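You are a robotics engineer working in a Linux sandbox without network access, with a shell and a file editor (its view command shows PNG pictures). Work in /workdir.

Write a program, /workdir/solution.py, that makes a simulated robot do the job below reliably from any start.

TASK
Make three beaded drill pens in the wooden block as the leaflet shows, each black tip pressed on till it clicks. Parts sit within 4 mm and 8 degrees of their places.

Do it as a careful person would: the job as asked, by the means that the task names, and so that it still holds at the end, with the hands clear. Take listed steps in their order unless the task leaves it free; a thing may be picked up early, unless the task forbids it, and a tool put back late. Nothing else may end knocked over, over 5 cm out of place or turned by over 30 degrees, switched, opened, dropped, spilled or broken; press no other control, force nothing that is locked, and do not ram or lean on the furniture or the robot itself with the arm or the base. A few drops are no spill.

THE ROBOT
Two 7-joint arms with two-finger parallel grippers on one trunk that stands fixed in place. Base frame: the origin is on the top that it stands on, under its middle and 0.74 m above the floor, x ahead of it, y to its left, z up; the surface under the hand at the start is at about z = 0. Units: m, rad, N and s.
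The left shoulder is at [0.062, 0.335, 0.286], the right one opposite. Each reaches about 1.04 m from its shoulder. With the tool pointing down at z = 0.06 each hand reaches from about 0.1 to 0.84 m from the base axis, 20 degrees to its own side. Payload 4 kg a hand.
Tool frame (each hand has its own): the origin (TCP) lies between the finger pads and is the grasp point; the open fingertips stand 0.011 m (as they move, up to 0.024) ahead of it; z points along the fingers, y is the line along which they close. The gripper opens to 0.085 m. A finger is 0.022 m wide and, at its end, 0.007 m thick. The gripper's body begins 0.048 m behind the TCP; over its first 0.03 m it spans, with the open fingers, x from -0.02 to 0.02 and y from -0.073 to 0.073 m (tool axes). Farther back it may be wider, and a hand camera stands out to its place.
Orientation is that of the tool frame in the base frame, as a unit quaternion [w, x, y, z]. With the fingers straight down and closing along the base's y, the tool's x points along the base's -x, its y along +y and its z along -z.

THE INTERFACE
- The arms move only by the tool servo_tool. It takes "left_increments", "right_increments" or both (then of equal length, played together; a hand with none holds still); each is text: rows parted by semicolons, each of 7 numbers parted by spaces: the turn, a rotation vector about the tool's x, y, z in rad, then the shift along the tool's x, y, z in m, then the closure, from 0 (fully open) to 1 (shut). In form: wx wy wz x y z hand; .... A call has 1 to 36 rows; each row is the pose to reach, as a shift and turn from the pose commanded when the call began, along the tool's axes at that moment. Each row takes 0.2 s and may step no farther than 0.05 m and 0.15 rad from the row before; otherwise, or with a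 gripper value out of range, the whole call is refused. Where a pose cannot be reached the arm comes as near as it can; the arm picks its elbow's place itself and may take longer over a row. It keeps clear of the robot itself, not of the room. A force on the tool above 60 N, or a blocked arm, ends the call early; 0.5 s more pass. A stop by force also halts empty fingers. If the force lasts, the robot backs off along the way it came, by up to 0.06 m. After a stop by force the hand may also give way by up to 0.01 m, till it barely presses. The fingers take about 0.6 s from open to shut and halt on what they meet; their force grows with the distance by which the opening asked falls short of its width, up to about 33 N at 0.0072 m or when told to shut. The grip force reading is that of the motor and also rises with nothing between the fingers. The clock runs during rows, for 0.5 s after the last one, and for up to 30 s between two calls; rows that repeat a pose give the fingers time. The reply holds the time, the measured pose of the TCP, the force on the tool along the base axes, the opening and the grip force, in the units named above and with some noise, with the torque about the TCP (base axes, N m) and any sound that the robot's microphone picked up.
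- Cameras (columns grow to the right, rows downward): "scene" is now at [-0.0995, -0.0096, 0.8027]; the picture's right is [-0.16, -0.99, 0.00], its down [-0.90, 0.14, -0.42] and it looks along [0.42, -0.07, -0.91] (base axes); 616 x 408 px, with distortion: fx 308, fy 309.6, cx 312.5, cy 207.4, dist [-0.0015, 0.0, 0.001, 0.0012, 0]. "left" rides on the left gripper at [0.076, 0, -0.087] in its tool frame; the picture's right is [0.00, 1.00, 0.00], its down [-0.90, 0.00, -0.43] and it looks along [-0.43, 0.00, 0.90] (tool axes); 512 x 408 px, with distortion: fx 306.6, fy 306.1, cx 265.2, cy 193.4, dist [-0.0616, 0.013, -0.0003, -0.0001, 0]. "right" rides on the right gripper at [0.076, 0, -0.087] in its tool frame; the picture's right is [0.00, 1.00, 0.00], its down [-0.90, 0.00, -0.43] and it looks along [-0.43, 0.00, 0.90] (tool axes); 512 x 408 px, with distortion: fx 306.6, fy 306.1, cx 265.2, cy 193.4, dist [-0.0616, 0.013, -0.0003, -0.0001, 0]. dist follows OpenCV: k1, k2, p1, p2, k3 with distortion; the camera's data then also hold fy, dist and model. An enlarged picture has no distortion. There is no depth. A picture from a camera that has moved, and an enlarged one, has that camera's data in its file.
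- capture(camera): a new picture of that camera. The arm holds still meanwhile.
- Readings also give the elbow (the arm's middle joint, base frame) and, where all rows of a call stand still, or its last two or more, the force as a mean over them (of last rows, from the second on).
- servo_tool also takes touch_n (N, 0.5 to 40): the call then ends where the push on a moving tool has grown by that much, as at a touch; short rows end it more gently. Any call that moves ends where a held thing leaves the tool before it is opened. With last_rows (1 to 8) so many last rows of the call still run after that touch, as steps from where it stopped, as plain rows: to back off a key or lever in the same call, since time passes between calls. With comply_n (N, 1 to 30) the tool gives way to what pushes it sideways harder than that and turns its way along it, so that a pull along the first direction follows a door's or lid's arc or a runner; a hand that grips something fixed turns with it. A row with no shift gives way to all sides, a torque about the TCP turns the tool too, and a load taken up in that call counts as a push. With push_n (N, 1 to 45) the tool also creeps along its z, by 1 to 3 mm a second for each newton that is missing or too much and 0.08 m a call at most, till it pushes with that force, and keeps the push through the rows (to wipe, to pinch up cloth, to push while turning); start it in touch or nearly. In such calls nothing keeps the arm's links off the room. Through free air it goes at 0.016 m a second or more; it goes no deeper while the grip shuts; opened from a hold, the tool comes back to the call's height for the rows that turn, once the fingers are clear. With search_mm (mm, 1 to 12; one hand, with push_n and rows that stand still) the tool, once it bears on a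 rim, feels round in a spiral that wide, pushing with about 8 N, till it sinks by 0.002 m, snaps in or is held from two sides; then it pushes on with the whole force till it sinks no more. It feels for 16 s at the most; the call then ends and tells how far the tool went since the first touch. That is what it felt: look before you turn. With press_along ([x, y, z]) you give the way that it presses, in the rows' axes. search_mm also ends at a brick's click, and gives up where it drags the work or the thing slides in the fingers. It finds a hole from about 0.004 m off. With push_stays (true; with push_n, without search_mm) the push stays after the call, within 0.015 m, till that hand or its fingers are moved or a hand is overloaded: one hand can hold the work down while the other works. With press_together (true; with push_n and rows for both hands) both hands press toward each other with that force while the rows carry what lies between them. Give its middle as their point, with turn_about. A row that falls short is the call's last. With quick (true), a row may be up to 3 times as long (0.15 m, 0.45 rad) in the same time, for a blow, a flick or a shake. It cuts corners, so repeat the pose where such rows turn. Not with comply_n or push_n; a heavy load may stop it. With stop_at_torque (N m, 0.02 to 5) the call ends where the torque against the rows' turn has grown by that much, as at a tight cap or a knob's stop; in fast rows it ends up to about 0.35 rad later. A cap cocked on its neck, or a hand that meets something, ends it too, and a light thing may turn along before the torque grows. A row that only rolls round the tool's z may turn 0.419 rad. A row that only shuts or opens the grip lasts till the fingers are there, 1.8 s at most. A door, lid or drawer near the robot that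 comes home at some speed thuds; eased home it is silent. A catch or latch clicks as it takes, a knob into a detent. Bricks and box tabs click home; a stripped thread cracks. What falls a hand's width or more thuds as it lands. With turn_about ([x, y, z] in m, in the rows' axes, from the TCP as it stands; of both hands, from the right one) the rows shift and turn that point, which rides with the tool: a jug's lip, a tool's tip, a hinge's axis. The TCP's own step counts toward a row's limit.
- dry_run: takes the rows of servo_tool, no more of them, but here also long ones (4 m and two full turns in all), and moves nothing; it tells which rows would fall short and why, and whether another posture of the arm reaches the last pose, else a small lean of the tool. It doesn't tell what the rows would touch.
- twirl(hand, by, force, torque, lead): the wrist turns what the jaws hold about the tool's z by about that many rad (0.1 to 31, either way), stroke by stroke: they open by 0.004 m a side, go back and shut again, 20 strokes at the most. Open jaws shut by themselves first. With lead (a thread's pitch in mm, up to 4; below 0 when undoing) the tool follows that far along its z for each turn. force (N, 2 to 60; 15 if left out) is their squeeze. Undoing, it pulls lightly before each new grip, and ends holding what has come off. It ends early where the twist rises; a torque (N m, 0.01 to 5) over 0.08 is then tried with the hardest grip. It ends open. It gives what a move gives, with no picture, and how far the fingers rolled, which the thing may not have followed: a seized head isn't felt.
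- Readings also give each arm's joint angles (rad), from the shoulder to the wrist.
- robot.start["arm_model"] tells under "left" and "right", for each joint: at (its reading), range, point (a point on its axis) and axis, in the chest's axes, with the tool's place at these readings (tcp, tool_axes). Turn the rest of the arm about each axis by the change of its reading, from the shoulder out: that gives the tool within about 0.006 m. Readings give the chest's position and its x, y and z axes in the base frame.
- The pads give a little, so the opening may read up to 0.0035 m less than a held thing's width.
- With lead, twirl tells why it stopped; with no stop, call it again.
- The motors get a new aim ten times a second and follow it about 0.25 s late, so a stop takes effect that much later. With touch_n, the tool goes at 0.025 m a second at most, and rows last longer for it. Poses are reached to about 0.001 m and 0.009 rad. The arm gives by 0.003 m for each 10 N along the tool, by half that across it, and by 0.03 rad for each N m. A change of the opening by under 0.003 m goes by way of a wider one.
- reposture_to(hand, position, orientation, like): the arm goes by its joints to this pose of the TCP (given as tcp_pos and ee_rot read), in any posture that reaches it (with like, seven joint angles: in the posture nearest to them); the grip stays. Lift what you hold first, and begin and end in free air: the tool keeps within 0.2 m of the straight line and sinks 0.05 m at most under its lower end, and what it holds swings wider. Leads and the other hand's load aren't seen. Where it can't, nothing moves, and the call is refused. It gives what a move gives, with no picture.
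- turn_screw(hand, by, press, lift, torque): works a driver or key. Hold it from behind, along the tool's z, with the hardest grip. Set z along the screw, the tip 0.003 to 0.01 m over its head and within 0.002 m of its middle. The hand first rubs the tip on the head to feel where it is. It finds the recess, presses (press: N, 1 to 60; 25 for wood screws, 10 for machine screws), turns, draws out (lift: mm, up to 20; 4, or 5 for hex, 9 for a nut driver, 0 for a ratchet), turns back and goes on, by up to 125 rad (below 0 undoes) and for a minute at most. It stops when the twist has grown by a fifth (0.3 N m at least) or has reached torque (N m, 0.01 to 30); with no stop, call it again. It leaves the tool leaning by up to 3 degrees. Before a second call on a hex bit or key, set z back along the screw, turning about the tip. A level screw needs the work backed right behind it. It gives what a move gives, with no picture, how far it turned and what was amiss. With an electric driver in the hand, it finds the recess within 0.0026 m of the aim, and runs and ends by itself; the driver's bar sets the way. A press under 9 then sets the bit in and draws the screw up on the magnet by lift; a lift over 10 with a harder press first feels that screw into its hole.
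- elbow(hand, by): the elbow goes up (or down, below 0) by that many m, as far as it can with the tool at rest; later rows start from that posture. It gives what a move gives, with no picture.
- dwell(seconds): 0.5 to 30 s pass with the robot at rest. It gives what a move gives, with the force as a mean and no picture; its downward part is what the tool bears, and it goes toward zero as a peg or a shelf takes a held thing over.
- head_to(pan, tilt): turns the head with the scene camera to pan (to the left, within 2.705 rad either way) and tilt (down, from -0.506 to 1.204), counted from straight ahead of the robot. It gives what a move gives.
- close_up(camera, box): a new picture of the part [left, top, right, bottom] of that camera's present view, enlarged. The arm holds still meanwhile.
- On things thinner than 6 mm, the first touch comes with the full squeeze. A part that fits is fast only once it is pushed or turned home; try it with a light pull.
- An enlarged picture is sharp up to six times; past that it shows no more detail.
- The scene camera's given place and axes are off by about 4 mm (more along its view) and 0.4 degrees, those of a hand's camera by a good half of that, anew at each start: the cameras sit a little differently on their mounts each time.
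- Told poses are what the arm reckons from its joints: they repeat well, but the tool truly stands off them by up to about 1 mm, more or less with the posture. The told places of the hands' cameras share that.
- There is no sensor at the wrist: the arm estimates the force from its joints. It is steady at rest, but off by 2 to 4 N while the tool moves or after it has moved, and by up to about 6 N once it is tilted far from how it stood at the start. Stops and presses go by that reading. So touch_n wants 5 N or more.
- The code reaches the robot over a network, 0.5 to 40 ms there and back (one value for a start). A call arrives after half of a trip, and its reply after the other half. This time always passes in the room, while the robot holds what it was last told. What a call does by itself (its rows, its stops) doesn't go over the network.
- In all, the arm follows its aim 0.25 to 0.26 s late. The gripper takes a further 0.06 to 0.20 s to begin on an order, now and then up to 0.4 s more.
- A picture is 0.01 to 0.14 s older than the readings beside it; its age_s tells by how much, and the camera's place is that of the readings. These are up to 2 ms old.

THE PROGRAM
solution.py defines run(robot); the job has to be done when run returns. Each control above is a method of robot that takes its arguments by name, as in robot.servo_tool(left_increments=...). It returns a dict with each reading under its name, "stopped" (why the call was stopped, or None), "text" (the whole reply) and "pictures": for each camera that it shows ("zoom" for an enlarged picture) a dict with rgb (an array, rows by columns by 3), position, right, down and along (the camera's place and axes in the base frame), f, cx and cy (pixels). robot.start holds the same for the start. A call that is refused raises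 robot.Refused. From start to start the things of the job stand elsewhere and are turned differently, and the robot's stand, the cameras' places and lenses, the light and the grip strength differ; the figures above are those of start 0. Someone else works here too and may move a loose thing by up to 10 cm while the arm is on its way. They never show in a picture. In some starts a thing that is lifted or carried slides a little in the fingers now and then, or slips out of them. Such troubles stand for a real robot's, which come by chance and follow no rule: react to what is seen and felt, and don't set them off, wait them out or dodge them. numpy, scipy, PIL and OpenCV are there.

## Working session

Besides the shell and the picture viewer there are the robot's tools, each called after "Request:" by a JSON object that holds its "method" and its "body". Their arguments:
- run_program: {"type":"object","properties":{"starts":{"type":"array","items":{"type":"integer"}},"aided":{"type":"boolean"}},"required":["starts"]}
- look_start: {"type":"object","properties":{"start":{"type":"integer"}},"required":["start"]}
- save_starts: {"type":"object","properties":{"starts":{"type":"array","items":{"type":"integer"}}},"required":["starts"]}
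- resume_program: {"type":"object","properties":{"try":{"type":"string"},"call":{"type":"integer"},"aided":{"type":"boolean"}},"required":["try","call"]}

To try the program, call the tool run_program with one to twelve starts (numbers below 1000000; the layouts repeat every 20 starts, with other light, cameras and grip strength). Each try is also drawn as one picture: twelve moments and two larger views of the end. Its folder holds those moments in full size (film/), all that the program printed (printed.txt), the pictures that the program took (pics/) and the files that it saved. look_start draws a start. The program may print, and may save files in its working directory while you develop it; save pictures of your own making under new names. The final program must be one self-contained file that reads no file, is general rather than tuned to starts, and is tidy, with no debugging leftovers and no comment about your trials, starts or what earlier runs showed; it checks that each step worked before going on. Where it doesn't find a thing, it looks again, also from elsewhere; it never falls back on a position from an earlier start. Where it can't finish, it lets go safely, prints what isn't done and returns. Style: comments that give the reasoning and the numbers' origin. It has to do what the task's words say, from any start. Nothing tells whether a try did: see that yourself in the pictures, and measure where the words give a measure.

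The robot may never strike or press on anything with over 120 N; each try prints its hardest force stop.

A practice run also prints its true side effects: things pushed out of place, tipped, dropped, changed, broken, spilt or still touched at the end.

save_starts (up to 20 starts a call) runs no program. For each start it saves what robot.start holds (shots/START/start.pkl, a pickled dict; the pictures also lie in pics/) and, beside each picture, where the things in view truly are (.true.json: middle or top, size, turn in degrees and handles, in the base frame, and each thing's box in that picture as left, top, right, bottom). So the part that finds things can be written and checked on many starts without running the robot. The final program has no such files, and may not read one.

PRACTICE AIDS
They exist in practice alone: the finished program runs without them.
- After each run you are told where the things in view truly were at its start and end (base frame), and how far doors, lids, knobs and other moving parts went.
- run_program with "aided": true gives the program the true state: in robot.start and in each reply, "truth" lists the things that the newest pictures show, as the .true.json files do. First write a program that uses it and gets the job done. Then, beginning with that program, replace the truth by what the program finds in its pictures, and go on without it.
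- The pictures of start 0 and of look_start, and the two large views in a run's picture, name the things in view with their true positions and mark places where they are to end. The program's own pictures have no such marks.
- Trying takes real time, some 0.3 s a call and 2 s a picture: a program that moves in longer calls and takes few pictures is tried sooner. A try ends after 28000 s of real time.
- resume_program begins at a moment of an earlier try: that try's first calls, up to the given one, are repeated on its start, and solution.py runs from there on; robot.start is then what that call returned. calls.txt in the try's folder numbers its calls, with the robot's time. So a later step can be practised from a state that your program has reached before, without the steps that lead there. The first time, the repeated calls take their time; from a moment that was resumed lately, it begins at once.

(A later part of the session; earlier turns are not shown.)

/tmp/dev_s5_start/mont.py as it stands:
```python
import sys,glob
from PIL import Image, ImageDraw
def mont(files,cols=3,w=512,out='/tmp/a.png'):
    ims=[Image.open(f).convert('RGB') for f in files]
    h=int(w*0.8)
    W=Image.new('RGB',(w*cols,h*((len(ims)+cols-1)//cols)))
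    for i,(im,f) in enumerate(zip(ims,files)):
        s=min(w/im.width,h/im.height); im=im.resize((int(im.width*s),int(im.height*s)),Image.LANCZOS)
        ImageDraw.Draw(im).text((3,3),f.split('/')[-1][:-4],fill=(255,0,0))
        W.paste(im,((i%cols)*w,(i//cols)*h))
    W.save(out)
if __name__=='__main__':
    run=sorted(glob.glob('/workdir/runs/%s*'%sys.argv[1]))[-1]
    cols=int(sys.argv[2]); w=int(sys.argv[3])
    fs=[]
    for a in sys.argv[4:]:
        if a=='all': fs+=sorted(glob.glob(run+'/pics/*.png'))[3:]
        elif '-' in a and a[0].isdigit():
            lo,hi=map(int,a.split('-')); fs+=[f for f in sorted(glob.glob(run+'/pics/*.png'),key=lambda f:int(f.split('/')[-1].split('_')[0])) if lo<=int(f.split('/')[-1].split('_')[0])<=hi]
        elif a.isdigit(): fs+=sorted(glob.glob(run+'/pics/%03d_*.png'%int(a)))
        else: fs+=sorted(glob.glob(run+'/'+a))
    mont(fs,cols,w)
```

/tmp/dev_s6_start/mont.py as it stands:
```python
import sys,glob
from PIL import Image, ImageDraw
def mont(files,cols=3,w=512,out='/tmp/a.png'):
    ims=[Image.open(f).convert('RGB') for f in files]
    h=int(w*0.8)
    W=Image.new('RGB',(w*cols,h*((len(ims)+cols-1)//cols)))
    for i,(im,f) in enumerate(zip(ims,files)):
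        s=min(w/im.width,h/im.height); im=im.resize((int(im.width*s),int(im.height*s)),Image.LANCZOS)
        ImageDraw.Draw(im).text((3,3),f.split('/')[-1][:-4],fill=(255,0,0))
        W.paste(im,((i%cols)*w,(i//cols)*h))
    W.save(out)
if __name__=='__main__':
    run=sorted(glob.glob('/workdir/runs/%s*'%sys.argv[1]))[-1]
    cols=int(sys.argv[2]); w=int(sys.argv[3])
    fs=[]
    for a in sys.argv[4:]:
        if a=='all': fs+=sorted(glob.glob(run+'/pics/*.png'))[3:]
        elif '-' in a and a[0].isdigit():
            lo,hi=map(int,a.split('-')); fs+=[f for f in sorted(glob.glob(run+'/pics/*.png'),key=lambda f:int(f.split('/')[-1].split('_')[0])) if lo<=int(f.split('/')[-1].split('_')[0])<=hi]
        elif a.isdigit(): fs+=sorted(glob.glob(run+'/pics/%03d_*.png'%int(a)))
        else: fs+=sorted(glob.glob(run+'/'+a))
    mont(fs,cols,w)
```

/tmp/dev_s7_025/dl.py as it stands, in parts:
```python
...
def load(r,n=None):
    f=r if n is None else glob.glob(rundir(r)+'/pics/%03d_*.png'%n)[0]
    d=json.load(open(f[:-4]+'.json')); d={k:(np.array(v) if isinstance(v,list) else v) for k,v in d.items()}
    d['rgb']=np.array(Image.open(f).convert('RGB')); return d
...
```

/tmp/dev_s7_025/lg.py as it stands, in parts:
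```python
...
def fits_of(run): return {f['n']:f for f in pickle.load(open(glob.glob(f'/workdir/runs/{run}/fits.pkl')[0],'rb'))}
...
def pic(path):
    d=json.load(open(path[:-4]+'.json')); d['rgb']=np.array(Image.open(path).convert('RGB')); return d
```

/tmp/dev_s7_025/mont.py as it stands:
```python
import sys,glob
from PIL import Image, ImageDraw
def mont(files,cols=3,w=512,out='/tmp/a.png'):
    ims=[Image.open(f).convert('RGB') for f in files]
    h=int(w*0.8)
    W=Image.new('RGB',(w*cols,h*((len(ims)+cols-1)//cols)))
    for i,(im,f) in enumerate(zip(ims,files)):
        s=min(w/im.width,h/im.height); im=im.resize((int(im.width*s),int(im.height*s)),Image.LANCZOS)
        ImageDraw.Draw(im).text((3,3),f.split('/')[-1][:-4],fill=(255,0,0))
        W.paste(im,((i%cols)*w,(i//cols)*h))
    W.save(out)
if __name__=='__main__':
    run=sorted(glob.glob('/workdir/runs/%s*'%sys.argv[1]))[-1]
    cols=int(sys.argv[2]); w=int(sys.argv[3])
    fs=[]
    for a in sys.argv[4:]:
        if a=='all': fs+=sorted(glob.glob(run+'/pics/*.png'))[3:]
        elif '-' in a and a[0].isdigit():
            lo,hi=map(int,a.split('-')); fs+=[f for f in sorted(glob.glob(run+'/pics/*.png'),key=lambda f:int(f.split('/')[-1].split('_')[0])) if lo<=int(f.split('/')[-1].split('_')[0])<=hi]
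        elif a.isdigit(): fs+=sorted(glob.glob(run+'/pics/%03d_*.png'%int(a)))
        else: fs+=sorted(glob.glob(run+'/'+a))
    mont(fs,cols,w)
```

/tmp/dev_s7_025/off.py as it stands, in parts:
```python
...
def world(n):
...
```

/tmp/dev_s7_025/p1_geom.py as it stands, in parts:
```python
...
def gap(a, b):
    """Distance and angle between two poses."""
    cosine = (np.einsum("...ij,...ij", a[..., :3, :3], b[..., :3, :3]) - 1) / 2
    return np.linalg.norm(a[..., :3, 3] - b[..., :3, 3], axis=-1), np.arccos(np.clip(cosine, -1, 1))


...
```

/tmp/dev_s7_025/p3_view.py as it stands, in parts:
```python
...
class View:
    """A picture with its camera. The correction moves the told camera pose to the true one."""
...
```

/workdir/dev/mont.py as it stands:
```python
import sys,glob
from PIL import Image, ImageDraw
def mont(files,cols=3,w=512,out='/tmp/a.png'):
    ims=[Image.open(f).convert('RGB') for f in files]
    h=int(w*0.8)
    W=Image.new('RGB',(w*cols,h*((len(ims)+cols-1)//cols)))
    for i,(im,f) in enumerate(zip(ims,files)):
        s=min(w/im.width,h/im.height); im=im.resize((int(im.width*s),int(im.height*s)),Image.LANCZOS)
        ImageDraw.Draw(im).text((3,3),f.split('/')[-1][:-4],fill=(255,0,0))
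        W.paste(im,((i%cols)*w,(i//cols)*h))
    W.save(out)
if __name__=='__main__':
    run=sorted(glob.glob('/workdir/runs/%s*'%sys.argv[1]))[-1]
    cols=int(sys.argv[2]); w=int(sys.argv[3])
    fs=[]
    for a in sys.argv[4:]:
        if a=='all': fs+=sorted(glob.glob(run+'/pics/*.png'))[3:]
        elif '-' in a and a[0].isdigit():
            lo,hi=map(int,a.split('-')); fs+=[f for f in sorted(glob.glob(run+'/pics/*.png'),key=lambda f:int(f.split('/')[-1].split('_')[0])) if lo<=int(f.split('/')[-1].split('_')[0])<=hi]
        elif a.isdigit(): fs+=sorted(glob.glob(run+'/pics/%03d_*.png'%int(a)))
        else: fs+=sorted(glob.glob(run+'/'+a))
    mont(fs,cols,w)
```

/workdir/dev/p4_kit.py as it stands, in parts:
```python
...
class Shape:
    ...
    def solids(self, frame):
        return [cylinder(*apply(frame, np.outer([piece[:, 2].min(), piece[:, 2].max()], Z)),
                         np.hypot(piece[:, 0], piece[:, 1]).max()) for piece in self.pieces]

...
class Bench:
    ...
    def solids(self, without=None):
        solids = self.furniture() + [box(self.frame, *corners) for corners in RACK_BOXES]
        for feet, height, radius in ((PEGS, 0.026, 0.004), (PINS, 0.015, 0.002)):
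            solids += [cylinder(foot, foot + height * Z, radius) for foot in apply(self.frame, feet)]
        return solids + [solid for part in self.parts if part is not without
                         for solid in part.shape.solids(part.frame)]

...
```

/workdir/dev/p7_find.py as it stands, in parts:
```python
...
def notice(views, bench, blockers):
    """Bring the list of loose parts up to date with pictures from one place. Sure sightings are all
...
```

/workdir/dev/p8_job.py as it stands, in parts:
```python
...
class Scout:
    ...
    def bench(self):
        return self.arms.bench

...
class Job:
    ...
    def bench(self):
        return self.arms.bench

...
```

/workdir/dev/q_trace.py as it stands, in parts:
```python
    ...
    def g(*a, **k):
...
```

```bash
cd /workdir && grep -n -B12 -A14 "press False" runs/030_start39/trace.txt | cut -c1-200; cat runs/030_start52/printed.txt | tail; tail -3 runs/030_start52/calls.txt | cut -c1-200; ls runs/030_start52; free -g; python dev/mont.py 030_start39 3 512 'f088*' 'f089*' 'f09[0-6]*'
```

```text
244- 888.0    fit#88 inspect tip n=8 score 0.69 mm [-0.8  0.6 -0. ] deg [0.  0.  5.1]
245- 888.0    fit#89 inspect tip n=16 score 0.71 mm [-0.  0. -0.] deg [-0.  0. 11.]
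246- 888.0 inspect True bla[231, -231, 21]:1.00 
247- 888.0 reach_for left cost 2.0 tilt 0 w14  [3s cpu]
248- 896.7 grasp w 13.7 N 26 
249- 904.5 carry tilt 0 
250- 904.5    fit#90 measure_hold tip n=1 score 0.66 mm [ 0.4  0.  -0.5] deg [ 0.1  0.2 -0.6]
251- 904.5    fit#91 measure_hold tip n=22 score 0.72 mm [-0.9 -0.   1. ] deg [-0.2  3.2  0.5]
252- 909.5 carry tilt 3 
253- 909.5    fit#92 measure_hold tip n=1 score 0.71 mm [-0.2  0.2  0.2] deg [-0.2 -0.  -0.1]
254- 909.5    fit#93 measure_pen other n=1 score 0.52 mm [-0.6 -0.4 -0. ] deg [-0.1  0.3 -0. ]
255- 916.1 lower short 2.8 
256: 928.2 press False F [ 1.6 -1.3  1.8] z 155.1 
257- 929.7    call 639 servo_tool l {} stop: None z 153.9 F [ 0.2 -0.8  0. ] w 20.4 heard: thud
258- 932.3    fit#94 look_on_pen tip n=1 score 0.29 mm [ 1.9 -1.  -9.7] deg [ 0.2  0.4 -3.5]
259- 932.3    fit#95 look_on_pen tip n=39 score 0.26 mm [ 2.6 -0.8 -8.1] deg [-0.2  0.7 -7.3]
260- 932.3    fit#96 look_on_pen tip n=16 score 0.33 mm [-0.2 -0.1 -1.6] deg [ 0.3  0.4 -2.4]
261- 932.3 look_on_pen rise -9.8 yaw -40.7 
262- 932.3 correct None 
263- 932.3 add ===== pen 0 black True (call 643) [6s cpu]
264- 932.3 plan_for bla[388, 30, 21]:0.57 -> left cost 1.8 tilt 0 w14  
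265- 939.6    fit#97 inspect tip n=8 score 0.73 mm [-2.   0.3 -0. ] deg [-0.   0.  -9.8]
266- 939.6 inspect True bla[386, 30, 21]:1.00 
267- 939.6 reach_for left cost 1.9 tilt 0 w14  
268- 948.1 grasp w 13.7 N 28 
269- 954.2 carry tilt 1 
270- 954.2    fit#98 measure_hold tip n=1 score 0.68 mm [ 0.  -0.3 -0.1] deg [-0.4  0.  -1.4]
f001_find_block.jpg
f002_find_leaflet.jpg
f003_measure_bench.jpg
f004_survey.jpg
pics
printed.txt
solution.py
trace.txt
               total        used        free      shared  buff/cache   available
Mem:               3           0           3           0           0           3
Swap:              0           0           0tail: cannot open 'runs/030_start52/calls.txt' for reading: No such file or directory
```

```bash
cd /workdir && cat dev/p3_view.py dev/p7_find.py
```

```text
# ------------------------------------------------------------------------------------------------
# Pictures, and fitting a thing's known edges to them
# ------------------------------------------------------------------------------------------------

DIRECTIONS = 8      # edges are sorted by their direction into so many maps


class View:
    """A picture with its camera. The correction moves the told camera pose to the true one."""

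    def __init__(self, picture, correction=np.eye(4)):
        self.rgb = picture["rgb"]
        axes = np.column_stack([picture["right"], picture["down"], picture["along"]])
        self.told = pose(picture["position"], Rotation.from_matrix(axes).as_matrix())
        self.frame = self.told @ correction
        self.focal = np.array([picture["f"], picture.get("fy", picture["f"])])
        self.centre = np.array([picture["cx"], picture["cy"]])
        self.distortion = np.array(picture.get("dist", np.zeros(5)), float)
        self.size = np.array(self.rgb.shape[1::-1])
        # In logarithms, light and colour cast become offsets; the 12 keeps the grain in the dark down.
        self.tones = np.log(self.rgb.astype(np.float32) + 12)
        self.thin_edges, self.edge_maps = None, {}

    @property
    def position(self):
        return self.frame[:3, 3]

    def depth(self, points):
        return (np.asarray(points) - self.position) @ self.frame[:3, 2]

    def scale(self, point):
        """Pixels per metre at this point."""
        return self.focal[0] / max(self.depth(point), 1e-3)

    def project(self, points):
        local = (np.asarray(points) - self.position) @ self.frame[:3, :3]
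        flat = local[..., :2] / np.maximum(local[..., 2:], 1e-3)
        if self.distortion.any():
            k1, k2, p1, p2, k3 = self.distortion
            x, y = flat[..., 0], flat[..., 1]
            r2 = np.minimum(x * x + y * y, 3.0)
            radial = 1 + r2 * (k1 + r2 * (k2 + r2 * k3))
            flat = np.stack([x * radial + 2 * p1 * x * y + p2 * (r2 + 2 * x * x),
                             y * radial + p1 * (r2 + 2 * y * y) + 2 * p2 * x * y], -1)
        return flat * self.focal + self.centre

    def ray(self, pixel):
        flat = (np.asarray(pixel, float) - self.centre) / self.focal
        if self.distortion.any():
            flat = cv2.undistortPoints(flat.reshape(-1, 1, 2), np.eye(3), self.distortion).reshape(flat.shape)
        return unit(np.concatenate([flat, np.ones_like(flat[..., :1])], -1) @ self.frame[:3, :3].T)

    def level_with(self, point, height):
        """Where the line of sight through the point passes this height."""
        sight = point - self.position
        return self.position + sight * (height - self.position[2]) / sight[2]

    def inside(self, pixels, border=0):
        return np.all((pixels >= border) & (pixels <= self.size - 1 - border), axis=-1)

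    def tones_at(self, points):
        """The tones at a two-dimensional array of points."""
        pixels = self.project(points).astype(np.float32)
        return cv2.remap(self.tones, pixels, None, cv2.INTER_LINEAR, borderMode=cv2.BORDER_REPLICATE)

    def find_edges(self):
        """Edges one pixel wide, with their direction and a strength from 0 to 1. A change of hue counts
        for more than one of brightness, which every shadow has."""
        smooth = cv2.GaussianBlur(self.tones, (0, 0), 1.1)
        grey = smooth.mean(-1, keepdims=True)
        channels = np.concatenate([grey, 1.6 * (smooth - grey)], -1)
        dx, dy = (cv2.Sobel(channels, -1, *order, scale=1 / 8) for order in ((1, 0), (0, 1)))
        xx, yy, xy = (dx * dx).sum(-1), (dy * dy).sum(-1), (dx * dy).sum(-1)
        angle = np.arctan2(2 * xy, xx - yy) / 2
        steep = np.sqrt((xx + yy + np.hypot(xx - yy, 2 * xy)) / 2)
        grid = np.stack(np.meshgrid(*map(np.arange, self.size)), -1).astype(np.float32)
        step = np.stack([np.cos(angle), np.sin(angle)], -1)
        ridge = np.all([steep >= cv2.remap(steep, grid + side * step, None, cv2.INTER_LINEAR)
                        for side in (1, -1)], axis=0)
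        above_grain = np.maximum(steep - 2 * np.median(steep), 0) * ridge
        rows, columns = np.nonzero(above_grain)
        strength = above_grain[rows, columns]
        return rows, columns, angle[rows, columns], strength / (strength + 0.015)

    def edges(self, blur):
        """How near each pixel is to an edge of each direction, to within about blur pixels; with the
        factor by which these maps are smaller than the picture."""
        level = max(int(round(np.log2(blur))), 0)
        if level not in self.edge_maps:
            self.thin_edges = self.thin_edges or self.find_edges()
            rows, columns, angle, strength = self.thin_edges
            shrink = 2 ** max(level - 1, 0)
            sigma = 2**level / shrink
            maps = np.zeros((DIRECTIONS, *(self.size[::-1] // shrink + 2)), np.float32)
            cells = tuple(np.rint(index / shrink).astype(int) for index in (rows, columns))
            for k, layer in enumerate(maps):
                np.add.at(layer, cells, strength * np.cos(angle - k * np.pi / DIRECTIONS) ** 8)
                layer[:] = cv2.GaussianBlur(layer, (0, 0), sigma) * np.sqrt(2 * np.pi) * sigma / shrink
            self.edge_maps[level] = np.minimum(maps, 0.9), shrink
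        return self.edge_maps[level]


class Model:
    """Convex bodies, and flat marks given as (outline, normal), as points along all their edges."""

    def __init__(self, bodies=(), marks=(), spacing=0.001):
        self.planes, edges = [], []
        for corners in bodies:
            hull = ConvexHull(corners)
            self.planes.append(np.unique(hull.equations.round(7), axis=0))
            for face, corner in zip(*np.nonzero(hull.neighbors > np.arange(len(hull.neighbors))[:, None])):
                normals = hull.equations[[face, hull.neighbors[face, corner]], :3]
                if normals[0] @ normals[1] < 0.9999:
                    edges.append((*corners[np.delete(hull.simplices[face], corner)], *normals))
        for outline, normal in marks:
            edges += [(a, b, normal, normal) for a, b in zip(outline, outline[1:])]
        start, end, first, second = np.swapaxes(np.array(edges), 0, 1)
        counts = np.ceil(np.linalg.norm(end - start, axis=-1) / spacing).astype(int)
        edge = np.repeat(np.arange(len(edges)), counts)
        self.steps = ((end - start) / counts[:, None])[edge]
        self.points = start[edge] + self.steps * np.concatenate([np.arange(n) + 0.5 for n in counts])[:, None]
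        self.normals = np.array([first[edge], second[edge]])
        # Inside the outline, an edge shows only if it is a mark or a crease of over 25 degrees.
        bend = (first * second).sum(-1)[edge]
        self.inner_weight = np.where(bend > 0.9999, 1.0, np.where(bend < 0.9, 0.4, 0))
        # A mark may lie at the bottom of a countersink, which the convex bodies don't have.
        self.surface = self.points + 0.002 * (bend > 0.9999)[:, None] * self.normals[0]

    def hides(self, frame, eye, points):
        """Which of the points lie behind these bodies. They count as a little smaller than they are,
        so as not to hide their own surface."""
        local = apply(np.linalg.inv(frame), np.vstack([eye, points]))
        hidden = np.zeros(len(points), bool)
        for planes in self.planes:
            slope = (local[1:] - local[0]) @ planes[:, :3].T
            meets = -(planes[:, :3] @ local[0] + planes[:, 3] + 0.0002) / np.where(slope == 0, 1e-12, slope)
            enters = np.where(slope < 0, meets, 0).max(-1)
            hidden |= enters < np.where(slope >= 0, meets, 1).min(-1).clip(max=1)
        return hidden

    def seen(self, frame, view, cover):
        """The edge points in view: their places, their directions in the picture and their weights."""
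        facing = ((apply(np.linalg.inv(frame), [view.position]) - self.points) * self.normals).sum(-1) > 0
        weights = np.where(facing[0] != facing[1], 1.0, facing[0] * self.inner_weight)
        keep = np.flatnonzero(weights)
        points, steps = apply(frame, self.points[keep]), self.steps[keep] @ frame[:3, :3].T
        pixels = view.project(points)
        along = view.project(points + steps) - pixels
        shown = view.inside(pixels, 2)
        shown[shown] = ~self.hides(frame, view.position, apply(frame, self.surface[keep[shown]]))
        for model, place in cover:
            shown[shown] = ~model.hides(place, view.position, points[shown])
        across = np.arctan2(along[:, 1], along[:, 0]) + np.pi / 2
        directions = np.rint(across / np.pi * DIRECTIONS).astype(int) % DIRECTIONS
        return points[shown], directions[shown], (weights[keep] * np.linalg.norm(along, axis=-1))[shown]


class Fit:
    """The search for a model's pose near a guess. It may shift along and turn about the given axes by
    about the six spreads. Each stage draws poses at random, keeps the tenth that lies best on the
    picture's edges, and draws again round those; later stages use sharper edges."""

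    def __init__(self, model, guess, spread, axes=np.eye(3)):
        self.model, self.guess, self.spread, self.axes = model, guess, np.asarray(spread, float), axes
        self.mean, self.scatter, self.score = np.zeros(6), np.eye(6), 0.0
        self.random = np.random.default_rng(0)

    def pose_at(self, offset):
        shift, twist = (offset * self.spread).reshape(2, 3) @ self.axes.T
        return pose(self.guess[:3, 3] + shift, Rotation.from_rotvec(twist).as_matrix() @ self.guess[:3, :3])

    @property
    def frame(self):
        return self.pose_at(self.mean)

    def rival(self, guess):
        """The same search afresh, and half as wide, round another guess."""
        rival = copy(self)
        rival.guess, rival.mean, rival.scatter = guess, np.zeros(6), np.eye(6) / 4
        return rival

    def scorer(self, view, cover, blur, most_points):
        """A function that scores many offsets at once, taking the edges to move in step with them."""
        frame = self.frame
        points, directions, weights = self.model.seen(frame, view, cover)
        if len(points) < 8:
            return lambda offsets: np.zeros(len(offsets))
        pick = slice(None, None, len(points) // most_points + 1)
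        points, directions, weights = points[pick], directions[pick], weights[pick] / weights[pick].sum()
        maps, shrink = view.edges(blur * view.scale(points.mean(0)))
        nudged = np.array([self.pose_at(self.mean + nudge) for nudge in 0.01 * np.eye(6)]) @ np.linalg.inv(frame)
        pixels, mean = view.project(points) / shrink, self.mean
        slopes = ((view.project(apply(nudged, points)) / shrink - pixels) / 0.01).reshape(6, -1)

        def score(offsets):
            moved = pixels + ((offsets - mean) @ slopes).reshape(len(offsets), -1, 2)
            cells = np.rint(moved).astype(int).clip(0, np.array(maps.shape[:0:-1]) - 1)
            return maps[directions, cells[..., 1], cells[..., 0]] @ weights
        return score

    def refine(self, views, blurs, cover=(), draws=400):
        for blur in blurs:
            scorers = [self.scorer(view, cover, blur, draws // 2) for view in views]
            for _ in range(3):
                offsets = self.mean + self.random.standard_normal((draws, 6)) @ np.linalg.cholesky(self.scatter).T
                scores = np.mean([score(offsets) for score in scorers], axis=0) - 0.004 * (offsets**2).sum(-1)
                best = offsets[np.argsort(scores)[-draws // 10:]] - self.mean
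                self.mean = self.mean + best.mean(0)
                self.scatter = 0.15 * self.scatter + 0.85 * best.T @ best / len(best)
        self.score = np.mean([self.scorer(view, cover, blurs[-1], 1000)(self.mean[None])[0] for view in views])
        return self


def best_fit(fits, views, blurs, cover=(), draws=300):
    """Refine rival guesses side by side, and drop the worse half of them after each stage."""
    for blur in blurs:
        fits = sorted((fit.refine(views, [blur], cover, draws) for fit in fits), key=lambda fit: -fit.score)
        fits = fits[:max(len(fits) // 2, 3)]
    return fits[0]


# ------------------------------------------------------------------------------------------------
# Finding things in pictures
# ------------------------------------------------------------------------------------------------

# How each colour shows: its red, green and blue as shares of the strongest of the three, and the tone
# of that one against the floor's. These are medians over pictures from all three cameras.
LOOKS = {"silver": (1, 0.90, 0.78, -0.21), "lilac": (1, 0.78, 0.89, -0.40), "red": (1, 0.32, 0.30, -0.11),
         "green": (0.50, 1, 0.47, -0.32), "purple": (0.87, 0.50, 1, -0.40), "orange": (1, 0.53, 0.21, 0.04),
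         "teal": (0.41, 1, 0.93, -0.24), "pink": (1, 0.54, 0.66, 0.06), "yellow": (1, 0.81, 0.19, 0.06),
         "blue": (0.40, 0.57, 1, -0.26), "white": (1, 0.96, 0.88, 0.12), "black": (1, 0.90, 0.80, -1.10)}
COARSE = (0.003, 0.0015, 0.0007)                 # blurs for pictures with a pixel or two to the mm
FINE = (0.003, 0.0015, 0.0007, 0.0004, 0.0002)   # and for enlarged ones with eight or so
MEASURED = 1.0                                   # the score given to a part after a close look
STANDING, LEANING = np.pi / 2, 0.6               # slopes of a part's axis


def best_matches(view, frames, points, bright):
    """The few frames under which the picture is most nearly bright and dark at the points as told."""
    seen = view.tones_at(apply(frames, points)).mean(-1)
    agreement = unit(seen - seen.mean(-1, keepdims=True)) @ (bright - bright.mean())
    return frames[np.argsort(-agreement)[:8]]


def find_block(view, model):
    """The dark block on its pale board, anywhere within the arms' reach."""
    x, y = grid((-0.09, 0.15, 0.012), (-0.13, 0.135, 0.012))
    beyond = np.maximum(np.abs(x + 0.012) - 0.040, np.abs(y) - 0.105)
    points = np.column_stack([x, y, np.where(beyond > 0, BOARD_TOP, BLOCK_TOP)])
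    keep = (beyond < -0.004) | (beyond > np.where(x > 0, 0.025, 0.008))     # the block hides what is behind it
    x, y, yaw = grid((0.15, 0.52, 0.012), (-0.3, 0.3, 0.012), (-0.32, 0.33, 0.08))
    frames = best_matches(view, pose(np.column_stack([x, y, 0 * x]), turn(Z, yaw)), points[keep], beyond[keep] > 0)
    return best_fit([Fit(model, frame, [0.008, 0.008, 0, 0, 0, 0.04]) for frame in frames],
                    [view], (0.012, 0.006, 0.003))


def find_leaflet(view, bench_frame):
    """The white sheet with its dark panel, behind the board."""
    y, z = grid((-0.24, 0.25, 0.02), (-0.025, 0.11, 0.014))
    within = [(y < left) & (y > right) & (z > bottom) & (z < top) for left, right, bottom, top in (SHEET, PANEL)]
    points, shades = np.column_stack([0 * y, y, z]), np.select(within[::-1], [0, 1], 0.7)
    x, y, yaw = grid((0.16, 0.36, 0.012), (-0.3, 0.3, 0.012), (-0.32, 0.33, 0.08))
    frames = bench_frame @ pose(np.column_stack([x, y, 0 * x]), turn(Z, yaw) @ turn(Y, LEAFLET_LEAN))
    return best_fit([Fit(LEAFLET_MODEL, frame, [0.008, 0.008, 0, 0, 0.01, 0.04])
                     for frame in best_matches(view, frames, points, shades)], [view], (0.012, 0.006, 0.003))


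def floors(bench, view, point):
    """The places on the line of sight through the point where a small part could rest, each with the
    height of its floor. Near an edge there are two."""
    places, covered = [], False
    for corners in (BLOCK, BOARD, TABLE):
        place = view.level_with(point, corners[1][2] + 0.008)
        if bench.over(corners, place, 0.012) and not covered:
            places.append((place, corners[1][2]))
        covered = covered or bench.over(corners, place, -0.012)
    return places


class RestingFit(Fit):
    """One picture hardly tells how far off a part is; that it touches its floor does. So every pose is
    moved along the line of sight till it does."""

    def __init__(self, shape, eye, floor, *arguments):
        super().__init__(shape.model, *arguments)
        self.corners, self.eye, self.floor = shape.corners, eye, floor

    def pose_at(self, offset):
        frame = super().pose_at(offset)
        sight = frame[:3, 3] - self.eye
        return shifted(frame, sight * (self.floor - apply(frame, self.corners)[:, 2].min()) / sight[2])


def slopes_of(shape):
    """How steeply a resting part's axis may rise, the commonest way first. A lying barrel sags from its
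    collar toward its rod; any part may lean on an edge, a tip with either end."""
    if shape is BARREL:
        return -0.06, 0.15, -0.25
    return (STANDING, 0, LEANING, -LEANING) if shape is TIP else (STANDING, 0, LEANING)


def resting_fits(shape, view, point, floor, slope):
    """Guesses for a part that rests on this floor where the point shows, its axis at about this slope."""
    centre, support = view.level_with(point, floor + shape.width / 2), (shape, view.position, floor)
    if slope == STANDING:
        return [RestingFit(*support, pose(centre, turn(Z, yaw)), [0.003, 0.003, 0, 0, 0, 0.2 * bool(shape.period)])
                for yaw in np.arange(0, shape.period or 0.1, 0.4)]
    # A bead lies on a flat, and a tip with its blade any way up. What shows of a barrel is its body.
    rolls, rolling = ((0, 0.8, 1.6, 2.4), 0.3) if shape is TIP else ((shape.period / 2,), 0.1 * (slope > 0))
    step, ahead, lengthwise = (0.26, 0.018, 0.012) if shape is BARREL else (0.52, 0, 0.16 * shape.length)
    spread = [0.002, 0.003, lengthwise, step / 2, 0.03 + 0.35 * abs(slope), rolling]
    fits = []
    for bearing in np.arange(0, np.pi if shape.reversible and not slope else 6.2, step):
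        axes = turn(Z, bearing) @ turn(Y, -slope) @ frame_along(X, Z)
        fits += [RestingFit(*support, pose(centre + ahead * axes[:, 2], axes @ turn(Z, roll)), spread, axes)
                 for roll in rolls]
    return fits


def misfit(colour, tones, floor_tones):
    """How far these tones are from the colour's, in units of their usual scatter. Gloss makes a strong
    colour paler or deeper and lends black the hue of its floor; only greys differ by brightness."""
    middle, look = np.median(tones, axis=0), np.array(LOOKS[colour])
    error = np.append(np.exp(middle - middle.max()), middle.max() - floor_tones.max()) - look
    paler = np.append(1 - look[:3], 0)
    error -= 0.55 * paler * (error @ paler) / max(paler @ paler, 0.25)
    scatter = np.array([0.075, 0.06, 0.085, 0.2 if colour in ("silver", "white", "black") else 0.5])
    return np.linalg.norm(error / scatter) / (1.6 if colour == "black" else 1)


def colour_misfit(view, part):
    """The same for what the picture shows within the part's outline."""
    corners = max(part.shape.pieces, key=len) * 0.85
    outline = cv2.convexHull(np.rint(view.project(apply(part.frame, corners))).astype(np.int32))
    within = cv2.fillConvexPoly(np.zeros(view.size[::-1], np.uint8), outline, 1) > 0
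    around = part.position + 0.02 * turn(view.frame[:3, 2], np.arange(0, 6.2, 0.2)) @ view.frame[:3, 0]
    floor_tones = np.median(view.tones_at(around[None])[0], axis=0)
    return misfit(part.colour, view.tones[within], floor_tones) if within.any() else np.inf


def table_scale(view):
    return view.scale(view.level_with(view.position + view.ray(view.size / 2), 0))


def blobs(view):
    """Spots of about a bead's size that are more colourful, brighter or darker than what is round them:
    how marked each is, a point on the line of sight to it, the tones in its middle and those round it."""
    scale = table_scale(view)
    floor = np.log(cv2.medianBlur(view.rgb, int(0.025 * scale) * 2 + 1).astype(np.float32) + 12)
    change = cv2.GaussianBlur(view.tones, (0, 0), 1) - floor
    grey = change.mean(-1)
    near, reach = int(0.003 * scale) + 1, np.ones((int(0.008 * scale) * 2 + 1,) * 2, np.uint8)
    for contrast in (3 * np.linalg.norm(change - grey[..., None], axis=-1), 2 * grey, -0.7 * grey):
        smooth = cv2.GaussianBlur(contrast.clip(0, 2), (0, 0), 0.0055 * scale)
        # The lesser of the two curvatures: a spot falls off every way, an edge or a seam only one way.
        xx, yy, xy = (cv2.Sobel(smooth, -1, *order, scale=(0.0055 * scale) ** 2 / 4)
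                      for order in ((2, 0), (0, 2), (1, 1)))
        marked = cv2.GaussianBlur(-(xx + yy) - np.hypot(xx - yy, 2 * xy), (0, 0), 1)
        for row, column in np.argwhere((marked == cv2.dilate(marked, reach)) & (marked > 0.04)):
            if view.inside(np.array([column, row]), 0.014 * scale):
                tones = view.tones[row - near:row + near + 1, column - near:column + near + 1].reshape(-1, 3)
                yield marked[row, column], view, view.position + view.ray([column, row]), tones, floor[row, column]


def polished(fit, shape, view, cover, depths=()):
    """A part that is wrongly turned about its axis, or taken to be nearer or farther than it is, still
    matches most of its edges. So such rivals get a second chance against a close look's best fit."""
    frame = fit.frame
    guesses = [frame @ pose(rotation=turn(Z, spin)) for spin in np.arange(0, shape.period or 0.1, 0.2)]
    guesses += [shifted(frame, depth * unit(frame[:3, 3] - view.position)) for depth in depths]
    best = best_fit([fit.rival(guess) for guess in guesses], [view], FINE[2:], cover)
    return best if best.score > fit.score + 0.02 else fit


def judged(view, bench, colour, fits, blurs, cover=(), draws=150):
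    """The best of the guesses, as a part. Its score is that of its edges, less for a wrong colour and
    for being sunk in the board or the block."""
    fit = best_fit(fits, [view], blurs, cover, draws)
    if blurs is FINE:
        fit = polished(fit, SHAPE_OF[colour], view, cover)
    part = Part(colour, fit.frame)
    points = apply(part.frame, part.shape.corners)
    sunk = max(np.minimum(bench.local(corners, points) - corners[0] + Z, corners[1] - bench.local(corners, points))
               .min(-1).max() for corners in (BOARD, BLOCK))
    part.score = fit.score - 0.02 * colour_misfit(view, part) ** 2 - 0.15 * (sunk > 0.003)
    return part


def identify(view, bench, colour, point, blurs, enough, cover=(), draws=150):
    """How a part of this colour would best explain what shows at the point. Rarer ways to rest are
    tried only while the commoner ones score less than enough."""
    best = Part(colour, pose(point), -np.inf)
    for slope in slopes_of(SHAPE_OF[colour]):
        for _, floor in floors(bench, view, point) if best.score < enough else ():
            fits = resting_fits(SHAPE_OF[colour], view, point, floor, slope)
            part = judged(view, bench, colour, fits, blurs, cover, draws)
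            part.score -= 0.03 * (0.1 < abs(slope) < STANDING)
            best = max(best, part, key=lambda part: part.score)
        if best.score < 0.05 and slope != STANDING:
            break
    return best


def covers(part, view, point, border):
    sight = view.position + np.outer(np.linalg.norm(part.position - view.position) + np.arange(-0.03, 0.03, 0.003),
                                     unit(point - view.position))
    return min(solid.distance(sight).min() for solid in part.shape.solids(part.frame)) <= border


def sightings(views, bench, blockers):
    """The loose parts that these pictures seem to show."""
    wanted, found = [colour for colour in LOOKS if bench.missing(colour)], []
    for slot in (bench.frame @ RACK).reshape(-1, 2, 4, 4) if "silver" in wanted else ():
        middle = slot[:, :3, 3].mean(0)
        view = min(views, key=lambda view: np.abs(view.project(middle) / view.size - 0.5).max())
        if view.inside(view.project(middle), 0.03 * view.scale(middle)):
            fits = [Fit(BARREL.model, way, [0.003, 0.001, 0.0005, 0, 0, 0.01]) for way in slot]
            part = judged(view, bench, "silver", fits, COARSE)
            part.score += 0.12      # two guesses match by chance far less than a free search does
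            found += [part] * bool(part.score > 0.39)
    if len(found) >= bench.missing("silver") > 0:
        wanted.remove("silver")
    markings = apply(bench.block, np.vstack([HOLES, DOTS]))
    for marked, view, point, tones, floor_tones in sorted((blob for view in views for blob in blobs(view)),
                                                          key=lambda blob: -blob[0]):
        places = floors(bench, view, point)
        if (not places or any(part.score > 0.33 and covers(part, view, point, 0.004) for part in found)
                or np.linalg.norm(markings - view.level_with(point, BLOCK_TOP), axis=-1).min() < 0.008
                or hidden(view.position, places[0][0], blockers)):
            continue
        rivals = [identify(view, bench, colour, point, COARSE, 0.38) for colour in wanted
                  if misfit(colour, tones, floor_tones) < 2.8]
        if rivals:
            found.append(max(rivals, key=lambda part: part.score))
            found[-1].score -= max(0.15 - marked, 0)
    return found


def in_plain_view(views, points, blockers):
    return np.any([view.inside(view.project(points), 0.02 * table_scale(view)) & (view.depth(points) > 0)
                   for view in views], axis=0) & ~hidden(views[0].position, points, blockers)


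def notice(views, bench, blockers):
    """Bring the list of loose parts up to date with pictures from one place. Sure sightings are all
    kept, doubtful ones only while too few parts of their colour are known."""
    found = sightings(views, bench, blockers)
    for part in found:
        part.score -= 0.12 * sum(decoy.colour == part.colour and gap(decoy.frame, part.frame)[0] < 0.015
                                 for decoy in bench.decoys)
    found += [part for part in bench.loose
              if part.score >= MEASURED or not in_plain_view(views, part.position, blockers)]
    bench.loose, bench.doubts = [], []
    for part in sorted(found, key=lambda part: -part.score):
        lacking = sum(known.colour == part.colour for known in bench.loose) < bench.missing(part.colour)
        if part.score > 0.03 and all(gap(part.frame, known.frame)[0] > 0.013 for known in bench.loose + bench.doubts):
            (bench.loose if part.score > (0.27 if lacking else 0.42) else bench.doubts).append(part)
```

View /tmp/a.png

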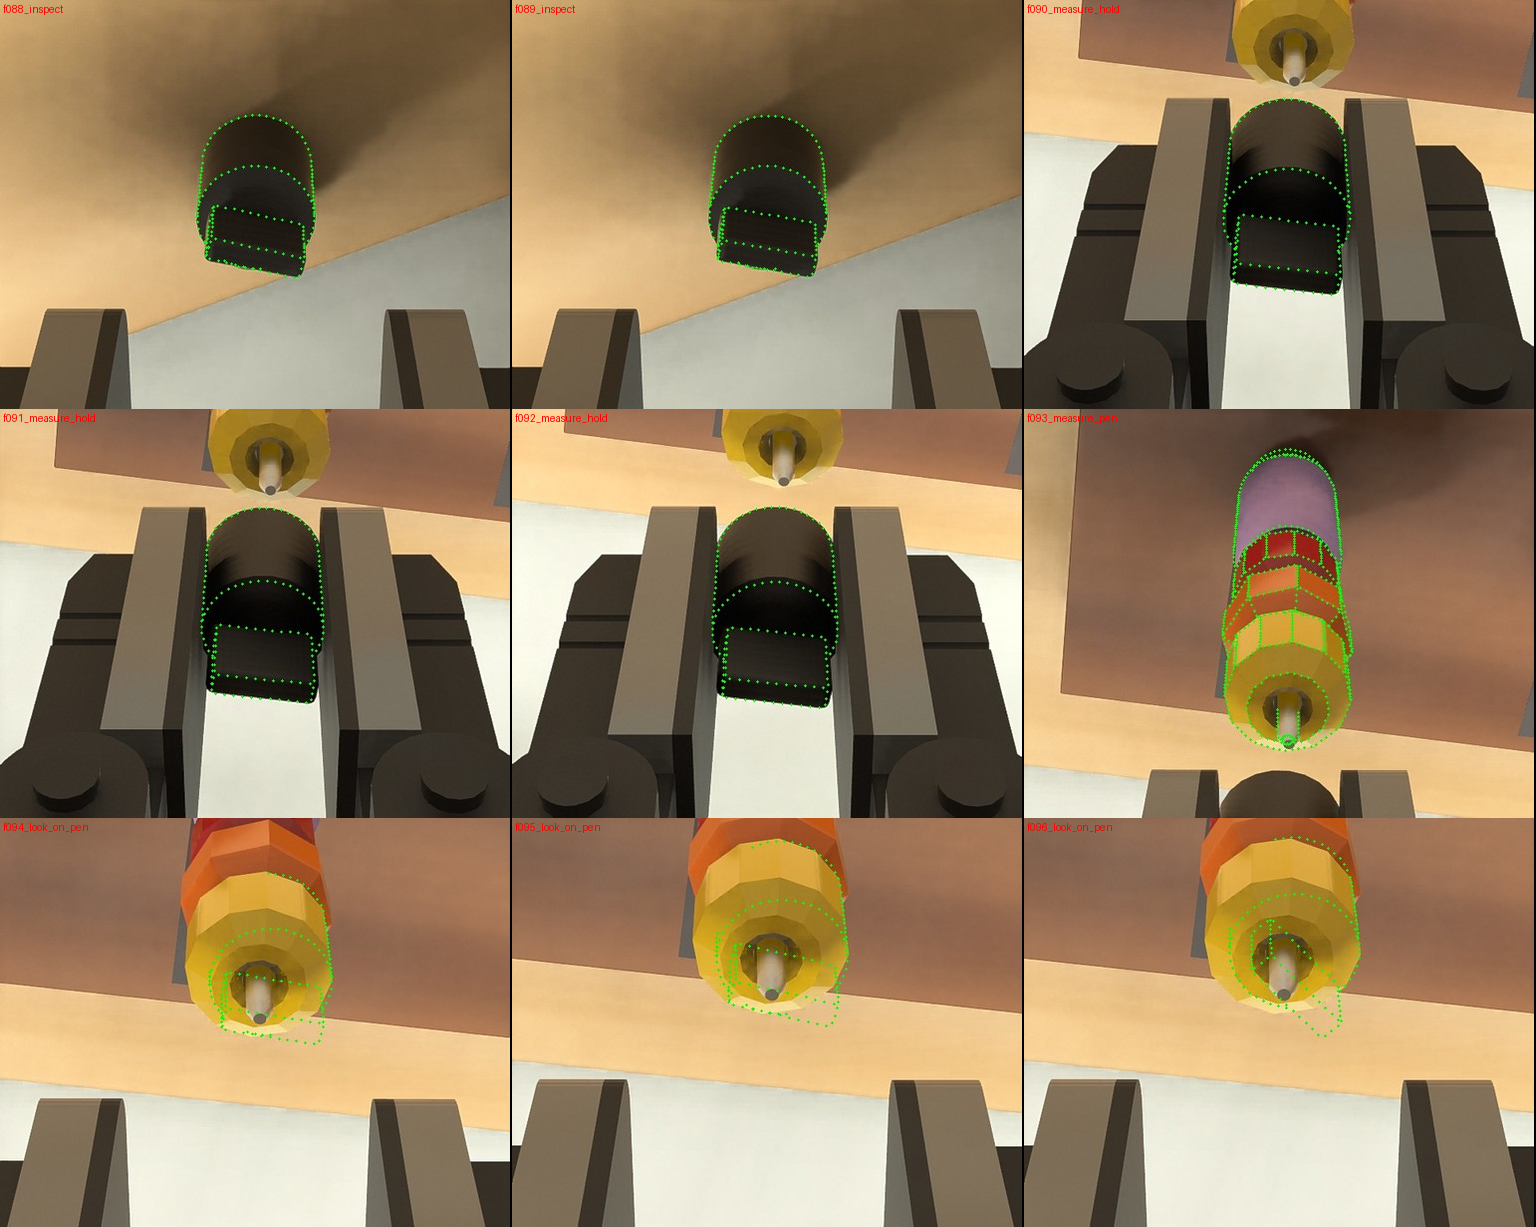

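```bash
cd /workdir && cat > /tmp/t1.py <<'E'
exec(open('/workdir/dev/lg.py').read())
M=pickle.load(open('runs/030_start39/moves.pkl','rb'))
for m in M:
    if 610<=m['n']<=640: print(m['n'],m['control'],m['hand'],np.array(m['left_tcp_pos'])*1000,m['left_wrist_force'],m['left_gripper_width'],m['load'],m['hold'][:3,3]*1000)
F=fits_of('030_start39')
for n in (90,91,92):
    f=F[n]; h=np.linalg.inv(f['tool'])@f['frame']; print(n,f['score'],h[:3,3]*1000,h[:3,2])
E
OMP_NUM_THREADS=1 python /tmp/t1.py
cat > /tmp/t2.py <<'E'
exec(open('/workdir/dev/off.py').read())
import resource
def rss(): return resource.getrusage(resource.RUSAGE_SELF).ru_maxrss/1024
print('base',rss())
ps=sorted(glob.glob('/workdir/runs/030_start52/pics/*zoom*.png'))
print(len(ps),ps[-3:])
arms=world(12); print('world',rss())
views=[View(pic(p)) for p in ps if json.load(open(p[:-4]+'.json'))['position'][2]>0.7]
print(len(views),views[0].size,rss())
t=time.time(); arms.bench.loose=[]
notice(views,arms.bench,arms.bench.solids()); print('notice',rss(),time.time()-t,len(arms.bench.loose))
E
OMP_NUM_THREADS=1 python /tmp/t2.py
```

```text
610 servo_tool left [317.2 160.  183. ] [0.3, -1.3, 0.9] 0.0137 black [-0.349  0.    15.998]
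611 servo_tool left [315.3 159.8 182.7] [0.6, -1.0, -0.8] 0.0137 black [-0.349  0.    15.998]
612 servo_tool left [315.3 159.7 182.7] [0.1, -1.7, -1.9] 0.0137 black [-0.349  0.    15.998]
613 servo_tool left [315.1 160.6 182.8] [-0.2, -1.3, -1.2] 0.0137 black [-0.349  0.    15.998]
616 servo_tool left [319.8 160.2 186.4] [0.1, -1.4, -1.3] 0.0137 black [-3.433 -0.023 20.315]
617 servo_tool left [319.4 161.4 186.5] [0.1, -1.1, -1.4] 0.0137 black [-3.433 -0.023 20.315]
618 servo_tool left [319.6 160.3 186.4] [-0.5, -1.1, -0.2] 0.0137 black [-3.433 -0.023 20.315]
619 servo_tool left [319.5 161.6 187.3] [-0.1, -0.4, 0.2] 0.0137 black [-3.433 -0.023 20.315]
622 servo_tool left [319.4 160.5 178.3] [0.1, -1.1, 0.4] 0.0137 black [-3.26   0.198 20.139]
623 servo_tool left [319.  160.6 178.4] [1.0, -0.3, 0.3] 0.0137 black [-3.26   0.198 20.139]
624 servo_tool left [319.2 160.4 178.6] [0.0, -1.0, 0.9] 0.0137 black [-3.26   0.198 20.139]
625 servo_tool left [317.7 160.6 178. ] [0.2, 0.4, -0.3] 0.0137 black [-3.26   0.198 20.139]
626 servo_tool left [320.2 160.8 165. ] [0.1, 0.3, 4.9] 0.0137 black [-3.26   0.198 20.139]
627 servo_tool left [320.2 160.8 165. ] [0.7, 0.9, 4.4] 0.0137 black [-3.26   0.198 20.139]
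628 servo_tool left [320.4 160.7 164.8] [0.2, 0.7, 7.6] 0.0137 black [-3.26   0.198 20.139]
629 servo_tool left [320.6 159.9 164.9] [0.4, 0.9, 10.7] 0.0137 black [-3.26   0.198 20.139]
630 servo_tool left [320.7 160.7 163.7] [1.0, -1.1, 11.1] 0.0132 black [-3.26   0.198 20.139]
631 servo_tool left [318.9 161.9 157.4] [1.2, -0.8, -0.3] 0.0132 black [-3.26   0.198 20.139]
632 servo_tool left [320.  160.7 156.7] [-0.3, -0.7, 1.8] 0.0132 black [-3.26   0.198 20.139]
633 servo_tool left [320.3 160.7 156.4] [-0.4, -0.1, 3.7] 0.0132 black [-3.26   0.198 20.139]
634 servo_tool left [321.1 160.3 156. ] [1.5, -0.1, 7.5] 0.0132 black [-3.26   0.198 20.139]
635 servo_tool left [320.3 160.7 155.8] [3.3, 1.5, 9.5] 0.0132 black [-3.26   0.198 20.139]
636 servo_tool left [320.5 160.9 155.5] [2.2, 1.2, 10.9] 0.0132 black [-3.26   0.198 20.139]
637 servo_tool left [321.  160.6 154.4] [2.3, 1.6, 12.7] 0.0132 black [-3.26   0.198 20.139]
638 servo_tool left [319.4 161.6 155.1] [1.6, -1.3, 1.8] 0.0132 black [-3.26   0.198 20.139]
639 servo_tool left [318.5 161.4 153.9] [0.2, -0.8, 0.0] 0.0204 None [-3.26   0.198 20.139]
640 servo_tool left [320.6 162.4 198.8] [0.3, 0.5, 0.1] 0.0204 None [-3.26   0.198 20.139]
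90 0.6574386375444767 [-0.717  0.036 16.501] [ 0.003  0.002 -1.   ]
91 0.7203618811673117 [-3.433 -0.023 20.315] [-0.052  0.005 -0.999]
92 0.7111788897160631 [-3.26   0.198 20.139] [-0.051  0.007 -0.999]
base 85.44921875
16 ['/workdir/runs/030_start52/pics/042_zoom.png', '/workdir/runs/030_start52/pics/043_zoom.png', '/workdir/runs/030_start52/pics/044_zoom.png']
world 747.3515625
12 [616 411] 747.3515625
notice 747.3515625 51.5480318069458 18
```

```bash
cd /workdir && cat > /tmp/t3.py <<'E'
exec(open('/workdir/dev/lg.py').read())
import re
np.set_printoptions(precision=1)
tot=0
for d in sorted(glob.glob('runs/016_*')+glob.glob('runs/025_*')+glob.glob('runs/030_*')):
    try: F=pickle.load(open(d+'/fits.pkl','rb'))
    except Exception: continue
    L=open(d+'/trace.txt').read().split('\n')
    i=0
    while i<len(F):
        f=F[i]
        if f['who']!='measure_hold' or f['shape']=='barrel': i+=1; continue
        grp=[f]; i+=1
        while i<len(F) and F[i]['who']=='measure_hold' and np.allclose(F[i]['tool'],f['tool']): grp.append(F[i]); i+=1
        tot+=1
        hs=[np.linalg.inv(g['tool'])@g['frame'] for g in grp]; h0=f['hold']
        if max(gap(h,h0)[0] for h in hs)>0.0018:
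            k=next(j for j,l in enumerate(L) if 'fit#%d '%grp[-1]['n'] in l)
            nxt=next((l for l in L[k:] if 'lower short' in l),'')
            print(d[5:],f['n'],f['shape'],'g',(f['tool'][2,[0,2]]*-1),'h0',h0[[0,2],3]*1000,' | '.join('%.2f %s %.0f°'%(g['score'],(h-h0)[[0,2],3]*1000,np.degrees(np.arccos(min(1,abs(h[:3,2]@h0[:3,2]))))) for g,h in zip(grp,hs)),nxt[12:])
print(tot)
E
OMP_NUM_THREADS=1 python /tmp/t3.py
```

```text
016_start22 64 grip g [-0.  1.] h0 [-0.1 25.3] 0.79 [ 0.2 -0.6] 2°  short 1.0 
016_start22 68 tall g [-0.  1.] h0 [ 0.2 21.6] 0.77 [-0.5 -0.3] 0°  short 1.4 
016_start22 72 tall g [-0.  1.] h0 [-0.2 21.3] 0.75 [-0.3 -0.5] 0°  short 1.1 
016_start22 109 tall g [-0.  1.] h0 [-6.1 20.8] 0.66 [ 0.7 -0.6] 0°  short 1.0 
016_start23 35 grip g [-0.1  1. ] h0 [ 0.5 20.7] 0.69 [-1.1  1.6] 0°  short 0.5 
016_start23 38 grip g [0.8 0.6] h0 [-0.5 23.6] 0.62 [-0.4  1.8] 2°  short 1.1 
016_start23 111 tip g [0.5 0.9] h0 [ 1.7 24.6] 0.66 [-1.7  0.3] 3°  short 1.3 
016_start23 114 tip g [-0.7  0.7] h0 [ 7.2 20.4] 0.70 [-1.6 -1. ] 1°  short 7.4 
016_start24 32 grip g [-0.1  1. ] h0 [-0.6 25.6] 0.56 [-0.7 -2.3] 1°  short 27.6 
016_start32 40 grip g [0.9 0.5] h0 [-0.6 24.2] 0.73 [ 1.8 -0.6] 2°  short 0.5 
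016_start33 68 wide g [-0.  1.] h0 [-0.1 20.7] 0.68 [-0.  -0.7] 1°  short 1.3 
016_start33 72 tall g [-0.  1.] h0 [ 0.4 21.4] 0.71 [-0.3 -0.1] 1°  short 0.8 
016_start38 49 tall g [0.6 0.8] h0 [-6.9 19.8] 0.56 [0.1 2. ] 1°  short 5.9 
016_start38 104 tip g [-0.7  0.7] h0 [ 6.7 19.7] 0.73 [-1.4 -0.5] 0°  short 7.0 
025_start34 83 tip g [0. 1.] h0 [ 0.1 15.3] 0.67 [-1.3  0.2] 1°  short 3.8 
025_start43 107 tip g [0.1 1. ] h0 [-4.6 21.7] 0.57 [-1.8  1.1] 4° | 0.61 [-3.1  3.1] 4°  short 0.8 
025_start44 78 tip g [0. 1.] h0 [-0.1 16.6] 0.66 [-0.8  0.7] 0° | 0.70 [-2.4  3. ] 1°  short 2.6 
025_start44 84 tip g [0.1 1. ] h0 [ 2.4 22.6] 0.72 [-1.4  1.1] 1° | 0.74 [-2.8  2.9] 1°  short 1.0 
025_start46 82 tip g [-0.  1.] h0 [ 0.7 17.3] 0.50 [-0.9  0.8] 1° | 0.55 [-4.6  6.6] 2° | 0.64 [-1.3  1.2] 1°  short 3.6 
025_start55 69 wide g [0.3 1. ] h0 [ 3.4 22.2] 0.76 [ 0.3 -2.4] 0°  short 0.9 
025_start55 73 tall g [0.3 1. ] h0 [ 6.6 20.8] 0.79 [ 0.8 -2.5] 1°  short 1.3 
030_start39 90 tip g [-0.  1.] h0 [-0.3 16. ] 0.66 [-0.4  0.5] 0° | 0.72 [-3.1  4.3] 3°  short 2.8 
030_start49 30 grip g [0.9 0.5] h0 [-2.9 18.4] 0.58 [-1.2  1.4] 2°  short 0.9 
030_start49 45 grip g [0. 1.] h0 [ 0.4 25.3] 0.76 [-1.5 -1.6] 0°  short 0.9 
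030_start49 95 tall g [0. 1.] h0 [ 3.7 21.2] 0.63 [ 0.3 -1.5] 1° | 0.65 [ 1.1 -2.4] 1°  short 1.3 
030_start49 108 tip g [0. 1.] h0 [-0.2 16.4] 0.63 [-1.2  0.8] 1° | 0.67 [-2.8  3.1] 1°  short 3.1 
030_start57 36 grip g [0.9 0.5] h0 [-4.8 18.3] 0.53 [-0.7  4.4] 0° | 0.59 [-2.3  5.3] 1°  short 2.0 
030_start57 38 grip g [0.9 0.5] h0 [-7.1 23.5] 0.44 [0.2 0.3] 0° | 0.60 [ 3.  -6.2] 7°  short 2.0 
030_start63 55 tall g [-0.9  0.5] h0 [ 2.2 21.7] 0.73 [-1.9  1. ] 1° | 0.76 [-2.  1.] 1°  short 4.9 
030_start63 106 tip g [0.1 1. ] h0 [-5.1 22.5] 0.65 [-0.6  0.9] 3° | 0.68 [-0.9  1.5] 3°  short 1.8 
030_start63 112 tip g [-0.7  0.7] h0 [ 7.3 19.7] 0.68 [-0.8 -0.4] 0°  short 7.7 
030_start78 30 grip g [-0.3  1. ] h0 [-0.5 23.9] 0.74 [ 1.5 -0.9] 1°  short 1.5 
030_start78 80 tip g [0. 1.] h0 [-0.3 15.5] 0.66 [-1.8 -0.2] 0°  short 3.9 
030_start78 97 tip g [-0.7  0.7] h0 [ 7.3 19.9] 0.70 [-1.4 -2.1] 1° | 0.73 [-1.1 -2.6] 1°  short 6.8 
030_start78 101 tip g [0. 1.] h0 [ 0.1 15.5] 0.73 [-1.4 -0.3] 0°  short 3.9 
422
```

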